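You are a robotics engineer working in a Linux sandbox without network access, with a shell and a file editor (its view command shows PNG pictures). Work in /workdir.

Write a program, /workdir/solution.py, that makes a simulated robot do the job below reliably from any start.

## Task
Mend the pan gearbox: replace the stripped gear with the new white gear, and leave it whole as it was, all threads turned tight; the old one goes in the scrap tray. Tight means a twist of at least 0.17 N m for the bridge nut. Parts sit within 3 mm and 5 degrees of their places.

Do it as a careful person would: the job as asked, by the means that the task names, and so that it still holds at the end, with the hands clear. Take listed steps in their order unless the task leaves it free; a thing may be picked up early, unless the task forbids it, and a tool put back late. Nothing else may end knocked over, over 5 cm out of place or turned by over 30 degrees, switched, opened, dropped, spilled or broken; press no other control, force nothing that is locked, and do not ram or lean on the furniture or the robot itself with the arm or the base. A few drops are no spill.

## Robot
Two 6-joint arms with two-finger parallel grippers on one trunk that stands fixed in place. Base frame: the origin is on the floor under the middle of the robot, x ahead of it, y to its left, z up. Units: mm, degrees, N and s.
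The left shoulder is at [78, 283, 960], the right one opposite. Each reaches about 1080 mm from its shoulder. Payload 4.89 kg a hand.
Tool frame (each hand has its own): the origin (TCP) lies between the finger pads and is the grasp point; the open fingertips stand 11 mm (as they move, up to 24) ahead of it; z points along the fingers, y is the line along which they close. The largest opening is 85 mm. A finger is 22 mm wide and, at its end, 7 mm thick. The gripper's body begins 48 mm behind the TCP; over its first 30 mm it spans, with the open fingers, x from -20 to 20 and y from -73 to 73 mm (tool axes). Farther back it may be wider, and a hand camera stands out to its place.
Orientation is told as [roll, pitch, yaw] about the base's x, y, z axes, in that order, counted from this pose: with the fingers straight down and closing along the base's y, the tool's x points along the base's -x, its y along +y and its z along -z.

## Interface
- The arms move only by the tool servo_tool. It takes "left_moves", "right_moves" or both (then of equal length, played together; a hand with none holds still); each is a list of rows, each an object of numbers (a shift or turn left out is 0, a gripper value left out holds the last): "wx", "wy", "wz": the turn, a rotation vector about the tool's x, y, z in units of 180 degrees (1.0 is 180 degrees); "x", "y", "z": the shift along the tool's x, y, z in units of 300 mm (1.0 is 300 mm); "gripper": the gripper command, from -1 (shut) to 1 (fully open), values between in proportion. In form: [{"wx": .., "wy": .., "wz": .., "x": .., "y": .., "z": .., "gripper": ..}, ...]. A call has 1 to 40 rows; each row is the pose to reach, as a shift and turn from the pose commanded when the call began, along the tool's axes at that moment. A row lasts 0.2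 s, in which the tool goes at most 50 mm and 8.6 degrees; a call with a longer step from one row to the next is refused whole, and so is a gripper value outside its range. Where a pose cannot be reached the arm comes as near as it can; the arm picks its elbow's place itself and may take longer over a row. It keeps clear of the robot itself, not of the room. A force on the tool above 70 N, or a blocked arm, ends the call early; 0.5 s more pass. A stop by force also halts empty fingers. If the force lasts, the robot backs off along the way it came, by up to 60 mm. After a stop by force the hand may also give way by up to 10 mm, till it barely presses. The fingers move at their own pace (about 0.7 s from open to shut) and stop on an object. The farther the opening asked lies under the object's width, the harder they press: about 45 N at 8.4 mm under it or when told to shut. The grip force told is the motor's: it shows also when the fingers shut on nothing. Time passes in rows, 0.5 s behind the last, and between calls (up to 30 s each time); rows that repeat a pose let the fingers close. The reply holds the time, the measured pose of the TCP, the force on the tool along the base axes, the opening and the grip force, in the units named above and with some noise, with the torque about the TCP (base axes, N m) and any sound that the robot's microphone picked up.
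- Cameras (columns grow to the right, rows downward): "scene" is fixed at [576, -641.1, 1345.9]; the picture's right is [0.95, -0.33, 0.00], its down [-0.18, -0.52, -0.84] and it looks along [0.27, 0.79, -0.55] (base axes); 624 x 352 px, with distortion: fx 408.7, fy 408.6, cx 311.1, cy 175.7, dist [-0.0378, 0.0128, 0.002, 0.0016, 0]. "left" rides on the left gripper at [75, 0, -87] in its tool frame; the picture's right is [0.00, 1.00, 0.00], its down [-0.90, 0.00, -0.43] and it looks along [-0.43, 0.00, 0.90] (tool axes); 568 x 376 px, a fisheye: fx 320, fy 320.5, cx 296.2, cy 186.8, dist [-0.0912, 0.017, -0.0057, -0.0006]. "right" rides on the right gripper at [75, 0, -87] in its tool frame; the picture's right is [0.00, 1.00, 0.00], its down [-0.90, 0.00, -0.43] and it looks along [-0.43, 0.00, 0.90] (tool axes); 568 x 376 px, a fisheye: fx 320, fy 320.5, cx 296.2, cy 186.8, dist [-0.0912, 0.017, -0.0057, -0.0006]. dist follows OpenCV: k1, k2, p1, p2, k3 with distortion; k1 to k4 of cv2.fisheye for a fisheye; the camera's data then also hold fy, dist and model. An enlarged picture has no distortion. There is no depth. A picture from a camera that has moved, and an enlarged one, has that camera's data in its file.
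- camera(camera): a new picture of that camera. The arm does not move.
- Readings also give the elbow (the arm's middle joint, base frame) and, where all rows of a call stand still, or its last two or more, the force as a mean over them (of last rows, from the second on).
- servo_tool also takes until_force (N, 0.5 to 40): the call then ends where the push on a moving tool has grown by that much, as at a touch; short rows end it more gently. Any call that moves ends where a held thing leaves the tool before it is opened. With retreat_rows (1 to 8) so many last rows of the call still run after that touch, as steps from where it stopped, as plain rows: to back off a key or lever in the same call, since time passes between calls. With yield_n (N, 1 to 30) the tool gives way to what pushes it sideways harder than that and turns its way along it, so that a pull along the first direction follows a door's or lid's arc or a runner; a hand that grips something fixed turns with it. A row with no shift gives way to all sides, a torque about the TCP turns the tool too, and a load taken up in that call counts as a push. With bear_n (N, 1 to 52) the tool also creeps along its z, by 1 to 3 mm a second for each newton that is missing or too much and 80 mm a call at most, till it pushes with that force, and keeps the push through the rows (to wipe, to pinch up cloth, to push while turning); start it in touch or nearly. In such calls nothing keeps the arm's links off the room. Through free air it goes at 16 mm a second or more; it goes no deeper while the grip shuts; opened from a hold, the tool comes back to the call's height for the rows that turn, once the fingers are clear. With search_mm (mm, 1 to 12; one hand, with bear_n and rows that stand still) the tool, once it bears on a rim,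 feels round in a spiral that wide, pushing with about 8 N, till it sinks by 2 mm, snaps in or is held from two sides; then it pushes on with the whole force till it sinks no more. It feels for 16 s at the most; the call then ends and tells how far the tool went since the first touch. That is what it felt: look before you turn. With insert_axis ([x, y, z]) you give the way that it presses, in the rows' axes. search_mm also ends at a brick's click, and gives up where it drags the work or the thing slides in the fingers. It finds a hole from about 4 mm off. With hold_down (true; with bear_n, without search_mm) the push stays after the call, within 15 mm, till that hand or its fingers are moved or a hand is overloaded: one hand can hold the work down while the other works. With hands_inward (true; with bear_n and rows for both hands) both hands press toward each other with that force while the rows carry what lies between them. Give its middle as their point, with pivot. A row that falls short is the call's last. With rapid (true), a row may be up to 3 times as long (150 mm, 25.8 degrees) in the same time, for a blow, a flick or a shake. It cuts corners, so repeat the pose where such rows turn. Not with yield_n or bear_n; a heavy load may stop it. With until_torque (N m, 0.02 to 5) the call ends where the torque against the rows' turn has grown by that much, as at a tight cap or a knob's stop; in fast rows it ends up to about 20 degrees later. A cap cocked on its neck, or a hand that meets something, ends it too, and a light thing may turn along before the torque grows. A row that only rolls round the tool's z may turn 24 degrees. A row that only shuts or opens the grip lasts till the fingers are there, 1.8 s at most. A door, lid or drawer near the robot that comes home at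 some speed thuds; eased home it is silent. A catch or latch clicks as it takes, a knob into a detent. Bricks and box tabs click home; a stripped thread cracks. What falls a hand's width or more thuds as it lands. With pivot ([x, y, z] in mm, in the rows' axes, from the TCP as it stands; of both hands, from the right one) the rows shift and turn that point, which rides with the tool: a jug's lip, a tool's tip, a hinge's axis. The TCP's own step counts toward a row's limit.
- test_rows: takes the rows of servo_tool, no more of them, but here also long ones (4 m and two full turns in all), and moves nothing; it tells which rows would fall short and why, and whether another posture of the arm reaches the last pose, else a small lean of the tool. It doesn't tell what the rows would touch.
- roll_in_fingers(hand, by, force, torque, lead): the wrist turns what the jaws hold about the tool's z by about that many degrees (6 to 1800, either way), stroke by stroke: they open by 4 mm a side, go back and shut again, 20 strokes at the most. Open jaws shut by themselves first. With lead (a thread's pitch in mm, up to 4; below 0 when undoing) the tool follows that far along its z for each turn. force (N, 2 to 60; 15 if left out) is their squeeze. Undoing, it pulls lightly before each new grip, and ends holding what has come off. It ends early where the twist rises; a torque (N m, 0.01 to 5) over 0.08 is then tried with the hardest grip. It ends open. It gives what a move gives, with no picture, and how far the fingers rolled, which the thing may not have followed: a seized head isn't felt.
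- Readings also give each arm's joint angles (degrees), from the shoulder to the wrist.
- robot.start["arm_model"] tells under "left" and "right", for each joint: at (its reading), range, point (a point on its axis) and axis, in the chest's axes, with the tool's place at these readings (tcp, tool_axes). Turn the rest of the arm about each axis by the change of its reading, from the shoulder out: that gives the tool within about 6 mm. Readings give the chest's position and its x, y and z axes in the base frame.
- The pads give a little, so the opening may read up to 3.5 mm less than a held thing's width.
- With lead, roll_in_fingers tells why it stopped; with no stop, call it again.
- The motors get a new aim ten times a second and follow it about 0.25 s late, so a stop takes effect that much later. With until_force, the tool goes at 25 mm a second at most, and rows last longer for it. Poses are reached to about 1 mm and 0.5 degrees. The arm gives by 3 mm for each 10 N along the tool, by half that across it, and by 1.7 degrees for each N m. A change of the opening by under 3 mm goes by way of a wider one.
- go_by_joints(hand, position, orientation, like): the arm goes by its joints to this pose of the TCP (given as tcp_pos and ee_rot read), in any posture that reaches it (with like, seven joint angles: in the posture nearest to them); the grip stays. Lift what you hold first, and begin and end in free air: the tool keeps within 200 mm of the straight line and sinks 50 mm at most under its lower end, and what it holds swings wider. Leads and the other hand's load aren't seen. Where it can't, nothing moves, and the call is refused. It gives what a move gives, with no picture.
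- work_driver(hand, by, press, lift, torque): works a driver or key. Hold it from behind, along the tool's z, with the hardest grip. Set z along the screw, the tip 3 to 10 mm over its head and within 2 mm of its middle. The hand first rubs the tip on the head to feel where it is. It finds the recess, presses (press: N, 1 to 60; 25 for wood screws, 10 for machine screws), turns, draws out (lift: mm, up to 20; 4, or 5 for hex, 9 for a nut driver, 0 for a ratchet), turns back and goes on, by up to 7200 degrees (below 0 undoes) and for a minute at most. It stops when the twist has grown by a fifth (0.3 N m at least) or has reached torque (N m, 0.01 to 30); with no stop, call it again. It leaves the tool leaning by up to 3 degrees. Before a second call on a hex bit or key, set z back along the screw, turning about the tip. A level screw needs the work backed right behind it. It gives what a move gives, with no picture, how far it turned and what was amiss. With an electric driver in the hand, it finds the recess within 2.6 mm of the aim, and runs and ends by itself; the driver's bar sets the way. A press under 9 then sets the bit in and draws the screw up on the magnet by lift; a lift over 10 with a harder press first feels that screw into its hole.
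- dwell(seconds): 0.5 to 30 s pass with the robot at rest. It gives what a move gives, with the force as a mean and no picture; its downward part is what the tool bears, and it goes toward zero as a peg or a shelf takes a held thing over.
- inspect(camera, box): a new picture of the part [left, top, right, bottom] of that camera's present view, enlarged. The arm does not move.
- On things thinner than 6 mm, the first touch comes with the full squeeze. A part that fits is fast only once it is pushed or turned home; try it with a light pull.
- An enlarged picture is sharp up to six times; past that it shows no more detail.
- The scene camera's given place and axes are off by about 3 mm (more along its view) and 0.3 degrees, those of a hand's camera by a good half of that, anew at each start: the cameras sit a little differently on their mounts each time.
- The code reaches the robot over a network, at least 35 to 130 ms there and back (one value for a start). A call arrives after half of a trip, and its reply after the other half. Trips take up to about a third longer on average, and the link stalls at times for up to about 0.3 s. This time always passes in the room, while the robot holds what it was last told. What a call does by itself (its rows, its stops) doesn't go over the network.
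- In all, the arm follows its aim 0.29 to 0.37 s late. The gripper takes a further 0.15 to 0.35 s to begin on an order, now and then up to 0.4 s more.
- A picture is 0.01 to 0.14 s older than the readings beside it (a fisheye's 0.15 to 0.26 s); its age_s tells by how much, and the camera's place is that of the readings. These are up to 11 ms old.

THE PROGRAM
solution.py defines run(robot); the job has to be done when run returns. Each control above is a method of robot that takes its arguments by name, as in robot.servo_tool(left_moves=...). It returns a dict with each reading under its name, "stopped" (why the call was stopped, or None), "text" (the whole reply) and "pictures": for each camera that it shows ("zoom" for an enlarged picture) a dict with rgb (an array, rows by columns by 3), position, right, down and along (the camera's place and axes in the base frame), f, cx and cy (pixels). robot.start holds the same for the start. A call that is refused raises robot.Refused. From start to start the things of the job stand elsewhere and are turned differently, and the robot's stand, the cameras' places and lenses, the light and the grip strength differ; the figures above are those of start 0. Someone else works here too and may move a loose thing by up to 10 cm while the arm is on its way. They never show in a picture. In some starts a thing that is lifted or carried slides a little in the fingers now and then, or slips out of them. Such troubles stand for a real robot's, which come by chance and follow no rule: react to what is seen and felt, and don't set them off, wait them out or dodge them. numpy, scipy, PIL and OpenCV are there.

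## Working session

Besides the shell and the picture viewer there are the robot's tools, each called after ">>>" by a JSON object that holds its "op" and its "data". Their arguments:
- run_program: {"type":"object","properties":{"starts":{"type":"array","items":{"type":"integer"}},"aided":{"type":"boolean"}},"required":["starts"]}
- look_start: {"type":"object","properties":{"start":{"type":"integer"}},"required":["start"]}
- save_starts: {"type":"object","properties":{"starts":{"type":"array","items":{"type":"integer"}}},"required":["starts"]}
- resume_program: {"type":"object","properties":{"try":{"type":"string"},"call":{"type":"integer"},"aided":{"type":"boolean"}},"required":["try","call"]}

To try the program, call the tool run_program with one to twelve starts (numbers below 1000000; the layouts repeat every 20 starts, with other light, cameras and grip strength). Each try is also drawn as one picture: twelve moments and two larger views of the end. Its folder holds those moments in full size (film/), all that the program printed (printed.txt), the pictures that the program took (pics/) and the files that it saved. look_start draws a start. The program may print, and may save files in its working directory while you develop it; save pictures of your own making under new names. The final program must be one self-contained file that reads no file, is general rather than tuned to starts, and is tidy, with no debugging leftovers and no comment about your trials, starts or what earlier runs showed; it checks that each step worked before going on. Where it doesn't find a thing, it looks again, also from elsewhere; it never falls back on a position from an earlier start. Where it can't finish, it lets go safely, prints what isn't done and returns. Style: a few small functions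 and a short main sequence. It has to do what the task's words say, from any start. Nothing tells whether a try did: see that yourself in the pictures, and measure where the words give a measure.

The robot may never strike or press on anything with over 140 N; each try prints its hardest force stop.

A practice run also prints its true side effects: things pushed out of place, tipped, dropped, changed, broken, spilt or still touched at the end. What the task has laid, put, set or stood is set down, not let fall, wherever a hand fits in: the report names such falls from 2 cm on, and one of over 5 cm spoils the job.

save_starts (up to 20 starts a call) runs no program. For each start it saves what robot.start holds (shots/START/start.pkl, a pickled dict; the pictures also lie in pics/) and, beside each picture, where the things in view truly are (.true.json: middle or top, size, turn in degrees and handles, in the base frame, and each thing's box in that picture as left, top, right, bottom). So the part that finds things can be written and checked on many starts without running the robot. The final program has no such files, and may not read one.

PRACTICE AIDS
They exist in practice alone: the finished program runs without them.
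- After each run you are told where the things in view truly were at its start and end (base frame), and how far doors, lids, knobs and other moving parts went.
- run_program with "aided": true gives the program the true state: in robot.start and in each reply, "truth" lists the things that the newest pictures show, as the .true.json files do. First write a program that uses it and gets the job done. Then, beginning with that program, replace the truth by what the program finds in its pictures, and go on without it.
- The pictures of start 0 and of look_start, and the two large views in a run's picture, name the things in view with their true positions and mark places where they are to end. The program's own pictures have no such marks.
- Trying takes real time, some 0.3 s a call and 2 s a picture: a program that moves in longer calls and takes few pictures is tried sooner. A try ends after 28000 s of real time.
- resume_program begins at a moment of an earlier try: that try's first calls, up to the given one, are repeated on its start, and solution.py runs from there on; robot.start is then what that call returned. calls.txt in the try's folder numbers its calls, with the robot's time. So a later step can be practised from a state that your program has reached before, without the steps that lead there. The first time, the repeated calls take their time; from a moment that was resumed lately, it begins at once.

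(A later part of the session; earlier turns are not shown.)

>>> {"op": "run_program", "data": {"starts": [62,64,65,67,70,71,74,75,78,88,89,92], "aided": true}}

```text
start 62: the program ran to its end; ended at 1286 s after 364 calls; force stops 0; side effects: none; picture: runs/026_start62/film.png
truly, at the start (base frame, mm): gearbox frame middle [849.0, -95.0, 800.0], turned -129.0 degrees; white gear middle [928.0, -284.0, 758.0], turned -6.0 degrees; spacer collar middle [872.0, -67.0, 831.0], turned -129.0 degrees; black gear middle [851.0, -93.0, 824.0], turned -129.0 degrees; output gear middle [830.0, -119.0, 838.0], turned -129.0 degrees; gearbox bridge middle [849.0, -95.0, 842.0], turned -129.0 degrees; bridge nut middle [903.0, -29.0, 851.0], turned -129.0 degrees; bridge nut middle [796.0, -161.0, 851.0], turned -129.0 degrees; turntable hub middle [830.0, -119.0, 853.0], turned -129.0 degrees; stripped gear middle [872.0, -67.0, 815.0], turned -129.0 degrees; scrap top [806.0, 129.0, 753.0], turned 148.0 degrees; scrap tray middle [806.0, 129.0, 759.0], turned 148.0 degrees
truly, at the end (base frame, mm): gearbox frame middle [849.0, -95.0, 800.0], turned -129.0 degrees; white gear middle [928.0, -284.0, 758.0], turned -6.0 degrees; black gear middle [851.0, -93.0, 824.0], turned -129.0 degrees; output gear middle [830.0, -119.0, 838.0], turned -129.0 degrees; gearbox bridge middle [849.0, -96.0, 842.0], turned -129.0 degrees; bridge nut middle [908.0, 587.0, 752.0], turned 90.0 degrees; bridge nut middle [736.0, -219.0, 756.0], turned 138.0 degrees; turntable hub middle [740.0, -37.0, 757.0], turned -136.0 degrees; stripped gear middle [872.0, -67.0, 815.0], turned -129.0 degrees; scrap top [806.0, 129.0, 753.0], turned 148.0 degrees
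DROP 31 carry turntable hub - it is not in the fingers
DROP 163 carry bridge nut - it is not in the fingers
363 recover bridge nut - the bridge nut is nowhere to be seen
Stopped: the bridge nut is nowhere to be seen. Not done: take off the bridge nut, take off the bridge, take off the output gear, take off the black gear, take off the spacer collar, scrap the stripped gear, fit the white gear, fit the spacer collar, fit the black gear, fit the output gear, fit the bridge, fit the bridge nut, fit the bridge nut, fit the turntable hub, see that the stripped gear is in the tray.
calls 364 time 1285.5

start 64: the program ran to its end; ended at 1176 s after 589 calls; force stops 0; side effects: none; picture: runs/026_start64/film.png
truly, at the start (base frame, mm): gearbox frame middle [893.0, -181.0, 800.0], turned -108.0 degrees; white gear middle [873.0, -5.0, 758.0], turned -177.0 degrees; black gear middle [894.0, -178.0, 824.0], turned -108.0 degrees; output gear middle [883.0, -210.0, 838.0], turned -108.0 degrees; gearbox bridge middle [893.0, -181.0, 842.0], turned -108.0 degrees; bridge nut middle [920.0, -100.0, 851.0], turned -108.0 degrees; bridge nut middle [866.0, -261.0, 851.0], turned -108.0 degrees; turntable hub middle [883.0, -210.0, 853.0], turned -108.0 degrees; stripped gear middle [904.0, -146.0, 815.0], turned -108.0 degrees; scrap top [1018.0, 138.0, 753.0], turned -93.0 degrees
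truly, at the end (base frame, mm): gearbox frame middle [893.0, -180.0, 800.0], turned -108.0 degrees; white gear middle [904.0, -145.0, 815.0], turned -108.0 degrees; black gear middle [893.0, -177.0, 824.0], turned -109.0 degrees; output gear middle [883.0, -210.0, 838.0], turned -108.0 degrees; gearbox bridge middle [892.0, -180.0, 842.0], turned -108.0 degrees; bridge nut middle [919.0, -99.0, 851.0], turned -58.0 degrees; bridge nut middle [867.0, -261.0, 851.0], turned -60.0 degrees; turntable hub middle [883.0, -210.0, 853.0], turned -64.0 degrees; stripped gear middle [1018.0, 139.0, 762.0], turned -135.0 degrees; scrap top [1018.0, 138.0, 753.0], turned -93.0 degrees
DROP 33 carry turntable hub - it is not in the fingers
DROP 197 carry output gear - it is not in the fingers
DROP 217 carry black gear - it is not in the fingers
310 carry spacer collar - it is not where it was
calls 589 time 1175.6

start 65: the program ran to its end; ended at 1090 s after 583 calls; force stops 0; side effects: none; picture: runs/026_start65/film.png
truly, at the start (base frame, mm): gearbox frame middle [876.0, 164.0, 800.0], turned -97.0 degrees; white gear middle [900.0, -69.0, 758.0], turned -95.0 degrees; black gear middle [876.0, 167.0, 824.0], turned -97.0 degrees; output gear middle [872.0, 134.0, 838.0], turned -97.0 degrees; gearbox bridge middle [876.0, 164.0, 842.0], turned -97.0 degrees; bridge nut middle [885.0, 249.0, 851.0], turned -97.0 degrees; bridge nut middle [866.0, 80.0, 851.0], turned -97.0 degrees; turntable hub middle [872.0, 134.0, 853.0], turned -97.0 degrees; stripped gear middle [880.0, 201.0, 815.0], turned -97.0 degrees; scrap top [924.0, 363.0, 753.0], turned -95.0 degrees
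truly, at the end (base frame, mm): gearbox frame middle [875.0, 165.0, 800.0], turned -97.0 degrees; white gear middle [879.0, 201.0, 815.0], turned -36.0 degrees; spacer collar middle [880.0, 201.0, 831.0], turned -96.0 degrees; black gear middle [875.0, 168.0, 824.0], turned 143.0 degrees; output gear middle [872.0, 134.0, 838.0], turned 83.0 degrees; gearbox bridge middle [876.0, 165.0, 842.0], turned -97.0 degrees; bridge nut middle [885.0, 249.0, 851.0], turned -79.0 degrees; bridge nut middle [866.0, 80.0, 851.0], turned -82.0 degrees; turntable hub middle [872.0, 134.0, 853.0], turned -142.0 degrees; stripped gear middle [922.0, 364.0, 762.0], turned 0.0 degrees; scrap top [924.0, 363.0, 753.0], turned -95.0 degrees
DROP 65 carry turntable hub - it is not in the fingers
DROP 211 carry output gear - it is not in the fingers
DROP 265 carry stripped gear - it is not in the fingers
363 carry black gear - it is not where it was
calls 583 time 1089.6

start 67: the program ran to its end; ended at 1078 s after 536 calls; force stops 0; side effects: gb stripped was dropped, not set down; picture: runs/026_start67/film.png
truly, at the start (base frame, mm): gearbox frame middle [828.0, -63.0, 800.0], turned -59.0 degrees; white gear middle [861.0, -300.0, 758.0], turned 54.0 degrees; black gear middle [826.0, -61.0, 824.0], turned -59.0 degrees; output gear middle [843.0, -90.0, 838.0], turned -59.0 degrees; gearbox bridge middle [828.0, -63.0, 842.0], turned -59.0 degrees; bridge nut middle [784.0, 10.0, 851.0], turned -59.0 degrees; bridge nut middle [871.0, -136.0, 851.0], turned -59.0 degrees; turntable hub middle [843.0, -90.0, 853.0], turned -59.0 degrees; stripped gear middle [809.0, -32.0, 815.0], turned -59.0 degrees; scrap top [827.0, 130.0, 753.0], turned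 -162.0 degrees; scrap tray middle [827.0, 130.0, 759.0], turned -162.0 degrees
truly, at the end (base frame, mm): gearbox frame middle [827.0, -63.0, 800.0], turned -60.0 degrees; white gear middle [809.0, -31.0, 815.0], turned -1.0 degrees; black gear middle [826.0, -60.0, 824.0], turned -60.0 degrees; output gear middle [843.0, -90.0, 838.0], turned -60.0 degrees; gearbox bridge middle [827.0, -64.0, 842.0], turned -60.0 degrees; bridge nut middle [784.0, 10.0, 851.0], turned 136.0 degrees; bridge nut middle [870.0, -136.0, 851.0], turned -6.0 degrees; turntable hub middle [843.0, -90.0, 853.0], turned -60.0 degrees; stripped gear middle [825.0, 130.0, 762.0], turned -40.0 degrees; scrap top [827.0, 130.0, 753.0], turned -162.0 degrees
DROP 30 carry turntable hub - it is not in the fingers
DROP 138 carry bridge nut - it is not in the fingers
198 carry spacer collar - it is not where it was
DROP 235 carry stripped gear - it is not in the fingers
calls 536 time 1078.2

start 70: the program ran to its end; ended at 1011 s after 513 calls; force stops 0; side effects: none; picture: runs/026_start70/film.png
truly, at the start (base frame, mm): gearbox frame middle [829.0, 75.0, 800.0], turned -99.0 degrees; white gear middle [901.0, -225.0, 758.0], turned -95.0 degrees; black gear middle [830.0, 77.0, 824.0], turned -99.0 degrees; output gear middle [824.0, 44.0, 838.0], turned -99.0 degrees; gearbox bridge middle [829.0, 75.0, 842.0], turned -99.0 degrees; bridge nut middle [843.0, 158.0, 851.0], turned -99.0 degrees; bridge nut middle [816.0, -9.0, 851.0], turned -99.0 degrees; turntable hub middle [824.0, 44.0, 853.0], turned -99.0 degrees; stripped gear middle [835.0, 111.0, 815.0], turned -99.0 degrees; scrap top [888.0, 289.0, 753.0], turned -91.0 degrees; gearbox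 project board middle [817.0, 36.0, 748.0], turned -91.0 degrees
truly, at the end (base frame, mm): gearbox frame middle [830.0, 75.0, 800.0], turned -99.0 degrees; white gear middle [836.0, 111.0, 815.0], turned -39.0 degrees; black gear middle [830.0, 77.0, 824.0], turned -38.0 degrees; output gear middle [825.0, 45.0, 838.0], turned -99.0 degrees; gearbox bridge middle [830.0, 75.0, 842.0], turned -99.0 degrees; bridge nut middle [843.0, 159.0, 851.0], turned -46.0 degrees; bridge nut middle [816.0, -9.0, 851.0], turned -121.0 degrees; turntable hub middle [825.0, 45.0, 853.0], turned -99.0 degrees; stripped gear middle [888.0, 291.0, 762.0], turned -149.0 degrees; scrap top [888.0, 289.0, 753.0], turned -91.0 degrees
DROP 30 carry turntable hub - it is not in the fingers
DROP 168 carry black gear - it is not in the fingers
DROP 316 carry bridge - it is not in the fingers
calls 513 time 1011.3

start 71: the program ran to its end; ended at 945 s after 517 calls; force stops 0; side effects: none; picture: runs/026_start71/film.png
truly, at the start (base frame, mm): gearbox frame middle [834.0, -73.0, 800.0], turned -74.0 degrees; white gear middle [879.0, -305.0, 758.0], turned 139.0 degrees; black gear middle [833.0, -70.0, 824.0], turned -74.0 degrees; output gear middle [842.0, -102.0, 838.0], turned -74.0 degrees; gearbox bridge middle [834.0, -73.0, 842.0], turned -74.0 degrees; bridge nut middle [811.0, 9.0, 851.0], turned -74.0 degrees; bridge nut middle [857.0, -154.0, 851.0], turned -74.0 degrees; turntable hub middle [842.0, -102.0, 853.0], turned -74.0 degrees; stripped gear middle [824.0, -37.0, 815.0], turned -74.0 degrees; scrap top [809.0, 133.0, 753.0], turned 101.0 degrees; gearbox project board middle [808.0, -41.0, 748.0], turned -91.0 degrees
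truly, at the end (base frame, mm): gearbox frame middle [835.0, -72.0, 800.0], turned -75.0 degrees; white gear middle [825.0, -37.0, 815.0], turned 104.0 degrees; spacer collar middle [825.0, -37.0, 831.0], turned -89.0 degrees; black gear middle [834.0, -69.0, 824.0], turned -75.0 degrees; output gear middle [843.0, -102.0, 838.0], turned -74.0 degrees; gearbox bridge middle [835.0, -72.0, 842.0], turned -75.0 degrees; bridge nut middle [812.0, 10.0, 851.0], turned -90.0 degrees; bridge nut middle [857.0, -154.0, 851.0], turned -32.0 degrees; turntable hub middle [843.0, -102.0, 853.0], turned -75.0 degrees; stripped gear middle [809.0, 132.0, 762.0], turned -31.0 degrees; scrap top [809.0, 133.0, 753.0], turned 101.0 degrees
DROP 172 carry output gear - it is not in the fingers
DROP 194 carry black gear - it is not in the fingers
DROP 214 carry spacer collar - it is not in the fingers
calls 517 time 944.5

start 74: the program ran to its end; ended at 1602 s after 692 calls; force stops 0; side effects: none; picture: runs/026_start74/film.png
truly, at the start (base frame, mm): gearbox frame middle [764.0, 155.0, 800.0], turned -118.0 degrees; white gear middle [897.0, -54.0, 758.0], turned -24.0 degrees; black gear middle [765.0, 157.0, 824.0], turned -118.0 degrees; output gear middle [749.0, 128.0, 838.0], turned -118.0 degrees; gearbox bridge middle [764.0, 155.0, 842.0], turned -118.0 degrees; bridge nut middle [804.0, 230.0, 851.0], turned -118.0 degrees; bridge nut middle [723.0, 80.0, 851.0], turned -118.0 degrees; turntable hub middle [749.0, 128.0, 853.0], turned -118.0 degrees; stripped gear middle [781.0, 187.0, 815.0], turned -118.0 degrees; scrap top [846.0, 354.0, 753.0], turned -92.0 degrees; scrap tray middle [846.0, 354.0, 759.0], turned -92.0 degrees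; gearbox project board middle [771.0, 102.0, 748.0], turned -92.0 degrees
truly, at the end (base frame, mm): gearbox frame middle [763.0, 155.0, 800.0], turned -118.0 degrees; white gear middle [781.0, 187.0, 815.0], turned 65.0 degrees; black gear middle [765.0, 158.0, 824.0], turned -118.0 degrees; output gear middle [749.0, 129.0, 838.0], turned 62.0 degrees; gearbox bridge middle [764.0, 156.0, 842.0], turned -119.0 degrees; bridge nut middle [804.0, 230.0, 851.0], turned -60.0 degrees; bridge nut middle [723.0, 81.0, 851.0], turned 166.0 degrees; turntable hub middle [749.0, 129.0, 853.0], turned -119.0 degrees; stripped gear middle [845.0, 356.0, 762.0], turned -149.0 degrees; scrap top [846.0, 354.0, 753.0], turned -92.0 degrees
DROP 83 carry bridge nut - it is not in the fingers
DROP 149 carry bridge - it is not in the fingers
DROP 289 carry output gear - it is not in the fingers
537 carry bridge nut - it is not where it was
545 carry bridge nut - it is not where it was
562 carry bridge nut - it is not in the fingers
calls 692 time 1601.5

start 75: the program ran to its end; ended at 3695 s after 1105 calls; force stops 0; side effects: gb nut0 on the floor; picture: runs/026_start75/film.png
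truly, at the start (base frame, mm): gearbox frame middle [860.0, -62.0, 800.0], turned -120.0 degrees; white gear middle [919.0, -279.0, 758.0], turned 14.0 degrees; black gear middle [861.0, -60.0, 824.0], turned -120.0 degrees; output gear middle [844.0, -89.0, 838.0], turned -120.0 degrees; gearbox bridge middle [860.0, -62.0, 842.0], turned -120.0 degrees; bridge nut middle [903.0, 11.0, 851.0], turned -120.0 degrees; bridge nut middle [817.0, -136.0, 851.0], turned -120.0 degrees; turntable hub middle [844.0, -89.0, 853.0], turned -120.0 degrees; stripped gear middle [878.0, -31.0, 815.0], turned -120.0 degrees; scrap top [836.0, 149.0, 753.0], turned 57.0 degrees; scrap tray middle [836.0, 149.0, 759.0], turned 57.0 degrees
truly, at the end (base frame, mm): gearbox frame middle [860.0, -62.0, 800.0], turned -120.0 degrees; white gear middle [878.0, -31.0, 815.0], turned 60.0 degrees; black gear middle [861.0, -60.0, 824.0], turned -120.0 degrees; output gear middle [844.0, -88.0, 838.0], turned -120.0 degrees; gearbox bridge middle [859.0, -62.0, 842.0], turned -120.0 degrees; bridge nut middle [370.0, 2.0, 13.0], turned 170.0 degrees; bridge nut middle [917.0, -193.0, 756.0], turned 151.0 degrees; turntable hub middle [745.0, -42.0, 757.0], turned -108.0 degrees; stripped gear middle [835.0, 150.0, 762.0], turned -134.0 degrees; scrap top [836.0, 149.0, 753.0], turned 57.0 degrees
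DROP 33 carry turntable hub - it is not in the fingers
DROP 191 carry bridge nut - it is not in the fingers
293 carry output gear - it is not in the fingers
DROP 323 carry black gear - it is not in the fingers
414 carry black gear - it is not where it was
486 carry bridge nut - it is not where it was
754 carry bridge nut - it is not where it was
1104 recover bridge nut - the bridge nut is nowhere to be seen
Stopped: the bridge nut is nowhere to be seen. Not done: fit the bridge nut, fit the bridge nut, fit the turntable hub, see that the stripped gear is in the tray.
calls 1105 time 3694.6

start 78: the program ran to its end; ended at 993 s after 504 calls; force stops 0; side effects: none; picture: runs/026_start78/film.png
truly, at the start (base frame, mm): gearbox frame middle [818.0, -138.0, 800.0], turned -45.0 degrees; white gear middle [881.0, -344.0, 758.0], turned -124.0 degrees; black gear middle [816.0, -136.0, 824.0], turned -45.0 degrees; output gear middle [840.0, -160.0, 838.0], turned -45.0 degrees; gearbox bridge middle [818.0, -138.0, 842.0], turned -45.0 degrees; bridge nut middle [758.0, -78.0, 851.0], turned -45.0 degrees; bridge nut middle [878.0, -198.0, 851.0], turned -45.0 degrees; turntable hub middle [840.0, -160.0, 853.0], turned -45.0 degrees; stripped gear middle [793.0, -112.0, 815.0], turned -45.0 degrees; scrap top [865.0, 61.0, 753.0], turned 71.0 degrees
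truly, at the end (base frame, mm): gearbox frame middle [820.0, -139.0, 800.0], turned -45.0 degrees; white gear middle [794.0, -113.0, 815.0], turned -159.0 degrees; spacer collar middle [794.0, -113.0, 831.0], turned -18.0 degrees; black gear middle [818.0, -137.0, 824.0], turned -105.0 degrees; output gear middle [842.0, -161.0, 838.0], turned -45.0 degrees; gearbox bridge middle [819.0, -139.0, 842.0], turned -45.0 degrees; bridge nut middle [760.0, -78.0, 851.0], turned -25.0 degrees; bridge nut middle [879.0, -199.0, 851.0], turned 17.0 degrees; turntable hub middle [842.0, -161.0, 853.0], turned 45.0 degrees; stripped gear middle [862.0, 60.0, 762.0], turned -30.0 degrees; scrap top [865.0, 61.0, 753.0], turned 71.0 degrees
175 carry black gear - it is caught
DROP 250 carry white gear - it is not in the fingers
DROP 308 carry output gear - it is not in the fingers
DROP 475 carry turntable hub - it is not in the fingers
calls 504 time 993.0

start 88: the program ran to its end; ended at 932 s after 490 calls; force stops 0; side effects: none; picture: runs/026_start88/film.png
truly, at the start (base frame, mm): gearbox frame middle [848.0, -98.0, 800.0], turned -99.0 degrees; white gear middle [961.0, -289.0, 758.0], turned 34.0 degrees; black gear middle [849.0, -95.0, 824.0], turned -99.0 degrees; output gear middle [844.0, -128.0, 838.0], turned -99.0 degrees; gearbox bridge middle [848.0, -98.0, 842.0], turned -99.0 degrees; bridge nut middle [861.0, -14.0, 851.0], turned -99.0 degrees; bridge nut middle [836.0, -182.0, 851.0], turned -99.0 degrees; turntable hub middle [844.0, -128.0, 853.0], turned -99.0 degrees; stripped gear middle [854.0, -62.0, 815.0], turned -99.0 degrees; scrap top [859.0, 127.0, 753.0], turned -40.0 degrees; scrap tray middle [859.0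, 127.0, 759.0], turned -40.0 degrees
truly, at the end (base frame, mm): gearbox frame middle [848.0, -97.0, 800.0], turned -99.0 degrees; white gear middle [854.0, -61.0, 815.0], turned 83.0 degrees; black gear middle [849.0, -94.0, 824.0], turned -99.0 degrees; output gear middle [844.0, -127.0, 838.0], turned 82.0 degrees; gearbox bridge middle [848.0, -96.0, 842.0], turned -99.0 degrees; bridge nut middle [861.0, -13.0, 851.0], turned -162.0 degrees; bridge nut middle [836.0, -181.0, 851.0], turned -92.0 degrees; turntable hub middle [844.0, -127.0, 853.0], turned -99.0 degrees; stripped gear middle [859.0, 128.0, 762.0], turned -119.0 degrees; scrap top [859.0, 127.0, 753.0], turned -40.0 degrees
DROP 32 carry turntable hub - it is not in the fingers
DROP 122 carry bridge nut - it is not in the fingers
DROP 295 carry output gear - it is not in the fingers
calls 490 time 932.2

start 89: the program ran to its end; ended at 1092 s after 431 calls; force stops 0; side effects: gb collar is still touched; picture: runs/026_start89/film.png
truly, at the start (base frame, mm): gearbox frame middle [861.0, 21.0, 800.0], turned -87.0 degrees; white gear middle [922.0, -137.0, 758.0], turned 76.0 degrees; black gear middle [861.0, 24.0, 824.0], turned -87.0 degrees; output gear middle [862.0, -10.0, 838.0], turned -87.0 degrees; gearbox bridge middle [861.0, 21.0, 842.0], turned -87.0 degrees; bridge nut middle [857.0, 106.0, 851.0], turned -87.0 degrees; bridge nut middle [865.0, -64.0, 851.0], turned -87.0 degrees; turntable hub middle [862.0, -10.0, 853.0], turned -87.0 degrees; stripped gear middle [859.0, 58.0, 815.0], turned -87.0 degrees; scrap top [878.0, 301.0, 753.0], turned -92.0 degrees
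truly, at the end (base frame, mm): gearbox frame middle [861.0, 21.0, 800.0], turned -87.0 degrees; white gear middle [859.0, 58.0, 815.0], turned 152.0 degrees; spacer collar middle [465.0, -310.0, 977.0], turned -88.0 degrees; black gear middle [713.0, 46.0, 758.0], turned -43.0 degrees; output gear middle [802.0, -147.0, 763.0], turned 0.0 degrees; gearbox bridge middle [748.0, -56.0, 751.0], turned 75.0 degrees; bridge nut middle [856.0, 189.0, 756.0], turned 171.0 degrees; bridge nut middle [863.0, -146.0, 756.0], turned 149.0 degrees; turntable hub middle [997.0, -12.0, 748.0], turned -64.0 degrees; stripped gear middle [878.0, 302.0, 762.0], turned -31.0 degrees; scrap top [878.0, 301.0, 753.0], turned -92.0 degrees
DROP 125 carry turntable hub - it is not in the fingers
DROP 285 carry black gear - it is not in the fingers
DROP 356 carry spacer collar - it is not in the fingers
374 carry spacer collar - it is out of reach
376 recover spacer collar - it is out of reach
378 recover spacer collar - it is out of reach
380 recover spacer collar - it is out of reach
382 recover spacer collar - it is out of reach
384 recover spacer collar - it is out of reach
386 recover spacer collar - it is out of reach
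388 recover spacer collar - it is out of reach
390 recover spacer collar - it is out of reach
392 recover spacer collar - it is out of reach
394 recover spacer collar - it is out of reach
396 recover spacer collar - it is out of reach
398 recover spacer collar - it is out of reach
400 recover spacer collar - it is out of reach
402 recover spacer collar - it is out of reach
404 recover spacer collar - it is out of reach
406 recover spacer collar - it is out of reach
408 recover spacer collar - it is out of reach
410 recover spacer collar - it is out of reach
412 recover spacer collar - it is out of reach
414 recover spacer collar - it is out of reach
416 recover spacer collar - it is out of reach
418 recover spacer collar - it is out of reach
420 recover spacer collar - it is out of reach
422 recover spacer collar - it is out of reach
424 recover spacer collar - it is out of reach
426 recover spacer collar - it is out of reach
428 recover spacer collar - it is out of reach
Stopped: the spacer collar does not get there: it is out of reach. Not done: fit the spacer collar, fit the black gear, fit the output gear, fit the bridge, fit the bridge nut, fit the bridge nut, fit the turntable hub, see that the stripped gear is in the tray.
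calls 431 time 1091.9

start 92: the program ran to its end; ended at 1631 s after 801 calls; force stops 0; side effects: none; picture: runs/026_start92/film.png
truly, at the start (base frame, mm): gearbox frame middle [882.0, 69.0, 800.0], turned -86.0 degrees; white gear middle [934.0, -256.0, 758.0], turned 167.0 degrees; black gear middle [882.0, 71.0, 824.0], turned -86.0 degrees; output gear middle [884.0, 38.0, 838.0], turned -86.0 degrees; gearbox bridge middle [882.0, 69.0, 842.0], turned -86.0 degrees; bridge nut middle [876.0, 153.0, 851.0], turned -86.0 degrees; bridge nut middle [888.0, -16.0, 851.0], turned -86.0 degrees; turntable hub middle [884.0, 38.0, 853.0], turned -86.0 degrees; stripped gear middle [879.0, 105.0, 815.0], turned -86.0 degrees; scrap top [881.0, 254.0, 753.0], turned -91.0 degrees; gearbox project board middle [814.0, -1.0, 748.0], turned -91.0 degrees
truly, at the end (base frame, mm): gearbox frame middle [883.0, 68.0, 800.0], turned -86.0 degrees; white gear middle [880.0, 104.0, 815.0], turned 94.0 degrees; black gear middle [883.0, 71.0, 824.0], turned -87.0 degrees; output gear middle [885.0, 37.0, 838.0], turned -86.0 degrees; gearbox bridge middle [884.0, 67.0, 842.0], turned -86.0 degrees; bridge nut middle [877.0, 152.0, 851.0], turned 158.0 degrees; bridge nut middle [889.0, -17.0, 851.0], turned -33.0 degrees; turntable hub middle [885.0, 37.0, 853.0], turned -86.0 degrees; stripped gear middle [879.0, 257.0, 762.0], turned -31.0 degrees; scrap top [881.0, 254.0, 753.0], turned -91.0 degrees
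DROP 165 carry bridge nut - it is not in the fingers
DROP 200 carry output gear - it is not in the fingers
DROP 236 carry spacer collar - it is not in the fingers
384 carry spacer collar - it is out of reach
504 carry bridge nut - it is not in the fingers
517 carry bridge nut - it is not in the fingers
531 carry bridge nut - it is not in the fingers
calls 801 time 1630.8
```

```bash
cd /workdir; f(){ dev/lg 026_start$1 $2 $3 ${4:-165} | grep -vE "^ lie|find_lie"; }; f 89 362 377 270 | grep -E "route|reach,|37[2-6] "; f 89 429 431 270;  echo; f 92 370 386 270 | grep -E "route|reach,"; f 92 490 545 150| grep -E "^ examine|route|confirm|MISHAP|shut|feel<reach"; echo; f 78 165 190 170
```

```text
 372 1026.7 r rise<pick_up r2 [822.9 93.9 909.3 0.2 45.2 156.1] F [ 0.1 -0.7 -0.4] Tz -0.04 o 13.0 39.6 
 373 1028.2 r travel<carry r4 [686.9 93.5 908.4 0. 45. 155.8] F [ 0.2 0.1 -0.6] Tz 0.0 o 13.0 40.2 
 374 1030.4 r travel<carry r32 [689.4 96.4 908.3 0. 48.1 105.5] F [-0.4 0. -0.1] Tz -0.01 o 13.0 39.8 right hand out of reach, approached as far as the arm can: row 7 (row 7: joint 3 at its end (1 is at the shoulder); short by 1.0 mm and 3.0 degrees) 
 375 1031.5 r travel<put_away r1 [689.9 96.8 908.5 -0.1 47.9 105.4] F [ 0.1 -0.4 -0.2] Tz -0.01 o 13.0 40.0 
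 376 1032.4 r travel<put_away r2 [688.8 98.7 907.7 -0.3 47.9 105.4] F [-0.3 0.3 0.1] Tz -0.02 o 13.0 39.7 right hand out of reach, approached as far as the arm can: row 1 (row 1: joint 3 at its end (1 is at the shoulder); short by 25.0 mm and 0.0 degrees) 
 429 1086.5 r travel<put_away r1 [678.6 138.7 908.4 -5.1 45.6 105.5] F [ 0.2 -0.2 -0.4] Tz 0.04 o 13.0 40.0 
 430 1087.4 r travel<put_away r1 [678.5 139.7 909.5 -5.3 45.5 105.6] F [ 0.3 0.6 -0.4] Tz 0.01 o 13.0 39.9 right hand out of reach, approached as far as the arm can: row 1 (row 1: joint 3 at its end (1 is at the shoulder); short by 9.0 mm and 0.0 degrees) 
 431 1091.9 r park<withdraw r19 [ 461.1 -309.5 1000.6 0. -0.3 0. ] F [ 0.2 0.1 -0.1] Tz 0.01 o 13.0 40.0 

 384 812.4 r travel<carry r39 [704. 89.4 906.2 0.1 19.2 58.1] F [0.2 0.5 0.7] Tz 0.0 o 12.8 43.4 right hand out of reach, approached as far as the arm can: row 19 (row 19: joint 3 at its end (1 is at the shoulder); short by 2.0 mm and 7.0 degrees) 
 refit 495 confirm<carry bridge score 1.12 [883.3 67.2 839. 0. 0. -85.7] moved [ 0.2 -1. ] err [ 0.3 -0.8 -0.5] yaw 0.3 truetilt 0
= route bridge nut [ 803.1 200.9 761.4 90.1 -1.3 -146.2] -> [790. 220. 749. 0. 0. -55.3] left [ 0. 15. -90.8] [ 0. -45. 0.]
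 refit 499 confirm<pick_up bridge nut score 0.96 [ 803.2 199.3 761.4 90.1 -1.3 -149.7] moved [ 0.1 -1.6] err [ 1.1 -0.7 -0.6] yaw 1.3 truetilt 90
 502 1032.1 l feel<reach_down r10 [804.1 185.8 800.5 0.1 15.1 -91.2] F [ 0.1 0.4 -0.5] Tz 0.03 o 38.5 0.1 stopped in row 6 (left hand): the force on t
 504 1034.6 l shut<pick_up r1 [803.8 186. 802.1 0. 15.2 -91.2] F [ 1. -0.6 0. ] Tz 0.03 o 0.2 35.6 
!! MISHAP carry Mishap('it is not in the fingers')
 examine 509 bridge nut score 0.90 [802.8 200.9 760.9 89.9 -1.9 -36.3] err [ 0.7 0.9 -1. ] yaw -5.3 truetilt 90 11.5s
= route bridge nut [802.8 200.9 760.9 89.9 -1.9 -36.3] -> [790. 220. 749. 0. 0. 54.9] left [ 0. 15. -91.2] [ 0. -45. 0.]
 refit 512 confirm<pick_up bridge nut score 0.95 [802.9 199.3 760.9 89.9 -1.9 -45.7] moved [ 0.1 -1.6] err [ 0.8 -0.7 -1. ] yaw 0.3 truetilt 90
 515 1064.4 l feel<reach_down r10 [803.5 184.7 800.2 -0.2 15.1 -91.4] F [-1.9 -0.5 0.6] Tz -0.04 o 38.5 0.1 stopped in row 6 (left hand): the force on
 517 1067.1 l shut<pick_up r1 [803.6 184.9 802.2 -0.3 15.2 -91.5] F [0.1 0.3 0.1] Tz 0.03 o 0.0 31.1 
!! MISHAP carry Mishap('it is not in the fingers')
 examine 522 bridge nut score 0.91 [ 803.2 201. 761.3 90.8 -1.1 -186.2] err [ 1.1 1. -0.8] yaw -5.2 truetilt 90 10.7s
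= route bridge nut [ 803.2 201. 761.3 90.8 -1.1 -186.2] -> [ 790. 220. 749. 0. 0. -140.5] left [ 0. 15. -90.7] [ 0. -45. -45.]
 refit 525 confirm<pick_up bridge nut score 0.93 [ 803.4 199.6 761.3 90.8 -1.1 -195.6] moved [ 0.2 -1.4] err [ 1.3 -0.4 -0.8] yaw 0.4 truetilt 90
 529 1097.8 l feel<reach_down r10 [800.9 185. 791.8 0.3 15. -90.7] F [0. 0.1 0.3] Tz 0.0 o 39.4 0.1 stopped in row 9 (left hand): the force on the too
 531 1100.5 l shut<pick_up r1 [801.7 184.1 797.3 0.2 15. -90.7] F [-0.5 -1.8 7. ] Tz 0.02 o 0.0 33.4 
!! MISHAP carry Mishap('it is not in the fingers')
 examine 537 bridge nut score 0.92 [799.8 200.8 760.5 89. -2.4 -72.1] err [ 1.6 0.8 -1.4] yaw 3.9 truetilt 90 11.3s
= route bridge nut [799.8 200.8 760.5 89. -2.4 -72.1] -> [ 790. 220. 749. 0. 0. -265.6] left [ 0. -15. 88.5] [ 0. 45. -105.]
 refit 540 confirm<pick_up bridge nut score 1.12 [798.4 200.8 760.5 89. -2.4 -72.1] moved [-1.3 0. ] err [ 0.2 0.8 -1.4] yaw 3.9 truetilt 90
 543 1131.5 l feel<reach_down r10 [798.3 185.5 782.4 -0.4 -15. 88.6] F [-1.5 0.1 1. ] Tz -0.01 o 39.3 0.0 stopped in row 10 (left hand): the force on 
 545 1133.8 l shut<pick_up r1 [798.5 185.3 783.8 -0.3 -15. 88.6] F [0.1 0.1 0.7] Tz 0.01 o 24.4 43.9 

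 166 344.0 r reach_down<pick_up r2 [ 818.1 -135. 871.2 0.1 0. -15.3] F [ 0.1 -0.1 -0.2] Tz 0.03 o 31.6 0.2 
 167 345.2 r settle<reach_down r2 [ 817.8 -135.7 870.4 0.1 -0.1 -15.3] F [-0.6 -0.2 -0.1] Tz -0.01 o 31.6 0.1 
 168 346.4 r settle<reach_down r2 [ 815.9 -136. 870.4 0.1 -0.1 -15.3] F [-0.4 -0.8 -0.3] Tz 0.01 o 31.6 0.1 
 169 348.5 r feel<reach_down r6 [ 816.3 -136.6 849.1 0.1 -0.1 -15.3] F [0.4 0. 0.4] Tz 0.0 o 31.6 0.0 
 170 349.7 r settle<reach_down r2 [ 815.8 -135.1 848.7 0.1 -0.1 -15.3] F [-0.3 0.1 0.3] Tz -0.01 o 31.6 0.0 
 171 350.9 r settle<reach_down r2 [ 816.8 -135.6 848.6 0.1 -0.1 -15.3] F [-0.7 -0.2 -0.4] Tz -0.01 o 31.6 0.0 
 172 352.5 r shut<pick_up r1 [ 816.8 -135.6 848.6 -0.3 0.1 -15.3] F [ 0.3 0.2 -0.4] Tz -0.01 o 16.3 41.0 
 173 354.7 r feel<pick_up r7 [ 817.6 -135.3 876.7 -0.3 0.1 -15.3] F [ 0.9 0.8 -18. ] Tz 0.01 o 4.6 39.1 
 174 355.7 r pick_up<carry r1 [ 818.7 -137. 860.4 0. -0.5 -15.3] F [2.9 0.3 3.9] Tz -0.01 o 4.6 38.3 
 175 358.4 r open<pick_up r1 [ 818.8 -137. 860.6 0. -0.4 -15.3] F [ 0.1 -0.3 -0.4] Tz 0.03 o 31.0 0.1 
!! MISHAP carry Mishap('it is caught')
 176 359.6 r rise<use r2 [ 816.6 -135.5 897.8 -0.2 0. -15.3] F [-0.3 -0.5 -0.4] Tz -0.02 o 31.0 0.2 
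 177 361.8 r travel<view r7 [ 834.3 -205.5 972.4 -0.4 -9.9 0.2] F [-0.7 -0.4 -0.1] Tz 0.01 o 85.1 0.2 
 179 364.1 r travel<view r7 [833.5 -66.8 972.1 -0.4 -9.9 0.1] F [ 0.6 -0.3 0.3] Tz -0.02 o 85.1 0.1 
 examine 180 black gear score 1.27 [ 817.7 -136.7 815. 0. 0. 128.6] err [-0.3 0.3 0. ] yaw 0.6 truetilt 0 16.2s
= route black gear [ 817.7 -136.7 815. 0. 0. 128.6] -> [ 760. -338. 749. 0. 0. 90.] right [ 0. 0. -21.4] [ 0. 0. -60.]
 181 383.4 r travel<pick_up r4 [ 818.1 -138.4 911.3 -0.1 -0.2 -21.4] F [0.5 0.2 0. ] Tz 0.01 o 30.7 0.0 
 182 385.0 r pick_up<carry r4 [ 817.4 -139. 879.9 -0.3 0.1 -21.4] F [-0.4 0. 0. ] Tz 0.02 o 30.7 0.1 
 refit 183 confirm<pick_up black gear score 0.97 [ 817.9 -137. 815. 0. 0. 128.6] moved [ 0.3 -0.2] err [-0.1 0. 0. ] yaw 0.6 truetilt 0
 184 386.9 r reach_down<pick_up r2 [ 817.7 -138.3 871.7 -0.3 0.1 -21.4] F [ 0.6 -0.5 -0.7] Tz 0.01 o 30.7 0.1 
 185 388.1 r settle<reach_down r2 [ 818.4 -137.4 870.6 -0.3 0.1 -21.4] F [0.5 0. 1.1] Tz -0.01 o 30.7 0.0 
 186 390.1 r feel<reach_down r6 [ 817.8 -136.1 848.6 -0.3 0.1 -21.4] F [-0.7 0.7 0.3] Tz 0.02 o 30.7 0.1 
 187 391.5 r settle<reach_down r2 [ 818.8 -136.6 849. 0.2 -0.1 -21.4] F [-0.4 -0.2 0.3] Tz 0.0 o 30.7 0.1 
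 188 392.7 r settle<reach_down r2 [ 818.1 -136.4 848.1 0.2 -0.1 -21.4] F [ 0. -0.9 -0.2] Tz 0.01 o 30.7 0.1 
 189 393.9 r settle<reach_down r2 [ 817.7 -137.4 848.1 0.2 0. -21.4] F [-0.3 0.2 0.1] Tz 0.05 o 30.7 0.0 
 190 395.3 r shut<pick_up r1 [ 817.7 -137.2 848.1 -0.3 0.1 -21.4] F [-0.2 1.3 0.2] Tz -0.04 o 16.5 41.2 
```

```bash
cd /workdir && f(){ dev/lg 026_start$1 $2 $3 ${4:-165} | grep -E "^ examine|route|refit.*confirm|MISHAP|DROP"; }; f 75 190 204; f 75 482 490;  f 75 745 756; echo; f 74 83 100 | head -8; f 74 480 600; grep -h "examine [0-9]* bridge nut" runs/026_start75/log.txt runs/026_start62/log.txt | awk '{print $6}' | sort -r | head -12 | xargs
```

```text
!! MISHAP carry Mishap('it is not in the fingers')
 examine 201 bridge nut score 0.20 [ 889.1 0.3 800.1 23.8 28.7 -304.8] err [-24.7 190.6 49.6] yaw -5.8 truetilt 0 11.1s
 examine 205 bridge nut score 0.21 [889.2 2. 811.4 87.5 74.1 120.6] err [-23.7 190.1 52.5] yaw -0.4 truetilt 0 10.3s
 refit 486 confirm<pick_up bridge nut score 0.44 [ 922.4 -195.8 747.1 -16.8 -46.7 -141.1] moved [-8.3 3.4] err [ 0.4 -1. -4.4] yaw -7.1 truetilt 0
!! MISHAP carry Mishap('it is not where it was')
 examine 491 bridge nut score 0.54 [ 929.2 -201.9 741.3 -23.3 -33.3 88.7] err [ 8.5 -6.3 -9.4] yaw -2.3 truetilt 0 11.3s
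 examine 747 bridge nut score 0.56 [ 929.5 -201.5 737.6 -19.1 -28.7 103.2] err [ 9.2 -6.3 -12.7] yaw -2.8 truetilt 0 10.7s
 examine 751 bridge nut score 0.60 [ 930.9 -188.1 746.7 21.2 -47.5 -133.6] err [ 8.9 2.7 -4.9] yaw 0.4 truetilt 0 11.0s
= route bridge nut [ 930.9 -188.1 746.7 21.2 -47.5 -133.6] -> [ 886. -230. 749. 0. 0. 52.4] right [ 0. 30. -156.] [ 0. -15. 30.]
 refit 754 confirm<pick_up bridge nut score 0.04 [ 926.5 -189.4 746.7 21.2 -47.5 -116. ] moved [-4.4 -1.3] err [ 4.4 1.4 -4.9] yaw 3.0 truetilt 0
!! MISHAP carry Mishap('it is not where it was')

!! MISHAP carry Mishap('it is not in the fingers')
 examine 89 bridge nut score 1.19 [ 671.2 -22.4 762.9 -28.6 -177.3 -73.8] err [ 0.1 0.6 -0.1] yaw -0.8 truetilt 180 13.2s
= route bridge nut [ 803.3 230.3 844. 0. 0. -118.2] -> [ 760. 334. 749. 0. 0. -120.] left [0. 0. 1.8] [0. 0. 0.]
 refit 92 confirm<pick_up bridge nut score 0.99 [804.1 230.2 844. 0. 0. -97.5] moved [ 0.8 -0.1] err [0.1 0.2 0. ] yaw 5.5 truetilt 0
 refit 532 confirm<carry bridge nut score 1.01 [ 803.5 230.1 844. 0. 0. -136.7] moved [-0.6 -0.2] err [-0.5 0.1 0. ] yaw -1.7 truetilt 0
= route bridge nut [ 671.2 -22.4 762.9 -28.6 -177.3 -73.8] -> [670. -20. 749. 0. 0. 25.4] right [ 0. 60. -99.2] [ 0. -45. 0.]
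 refit 537 confirm<pick_up bridge nut score 0.27 [ 671.2 -24.2 762.9 -28.6 -177.3 -71.6] moved [ 0.1 -1.8] err [ 0.2 -1.2 -0.1] yaw 1.4 truetilt 180
!! MISHAP carry Mishap('it is not where it was')
 examine 542 bridge nut score 1.37 [ 670.8 -22.9 762.8 -82.4 -159. 22.8] err [-0.3 0.1 -0.2] yaw 5.8 truetilt 180 9.0s
= route bridge nut [ 670.8 -22.9 762.8 -82.4 -159. 22.8] -> [670. -20. 749. 0. 0. 125.2] right [ 0. 60. -102.4] [ 0. -45. 0.]
 refit 545 confirm<pick_up bridge nut score 0.26 [ 671.3 -24.3 762.8 -82.4 -159. 13.8] moved [ 0.4 -1.3] err [ 0.2 -1.2 -0.2] yaw -3.2 truetilt 180
!! MISHAP carry Mishap('it is not where it was')
 examine 550 bridge nut score 1.34 [ 671.3 -22.8 762.4 22.1 -177.8 -88.7] err [ 0.2 0.2 -0.6] yaw -0.7 truetilt 180 11.1s
= route bridge nut [ 671.3 -22.8 762.4 22.1 -177.8 -88.7] -> [670. -20. 749. 0. 0. 39.3] right [ 0. 60. -97.9] [ 0. -45. 30.]
 refit 553 confirm<pick_up bridge nut score 0.31 [ 671. -24.1 762.4 22.1 -177.8 -99.4] moved [-0.2 -1.3] err [-0.1 -1.1 -0.6] yaw 3.6 truetilt 180
!! MISHAP carry Mishap('it is not in the fingers')
 examine 566 bridge nut score 1.36 [ 672.2 -27.4 762. -176.9 -28.5 -2.6] err [ 0.1 -0.3 -1. ] yaw 2.4 truetilt 180 10.6s
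= route bridge nut [ 672.2 -27.4 762. -176.9 -28.5 -2.6] -> [670. -26. 749. 0. 0. 33.3] right [ 0. 60. -95.9] [ 0. -45. -60.]
 refit 569 confirm<pick_up bridge nut score 0.37 [ 672.5 -27.1 762. -176.9 -28.5 14. ] moved [0.3 0.3] err [ 0.5 0. -1. ] yaw 4.0 truetilt 180
 examine 586 bridge nut score 0.86 [666.2 -20.2 761.9 78. 43.5 -79.3] err [-0.4 -0.3 0. ] yaw -4.3 truetilt 90 10.4s
= route bridge nut [666.2 -20.2 761.9 78. 43.5 -79.3] -> [664. -20. 749. 0. 0. -18.5] right [ 0. 30. -60.9] [ 0. -45. 0.]
 refit 589 confirm<pick_up bridge nut score 0.59 [666.8 -19.7 761.9 78. 43.5 -90.1] moved [0.5 0.4] err [0.2 0.1 0. ] yaw -0.1 truetilt 90
0.60 0.60 0.58 0.58 0.58 0.57 0.57 0.57 0.57 0.57 0.57 0.57
```

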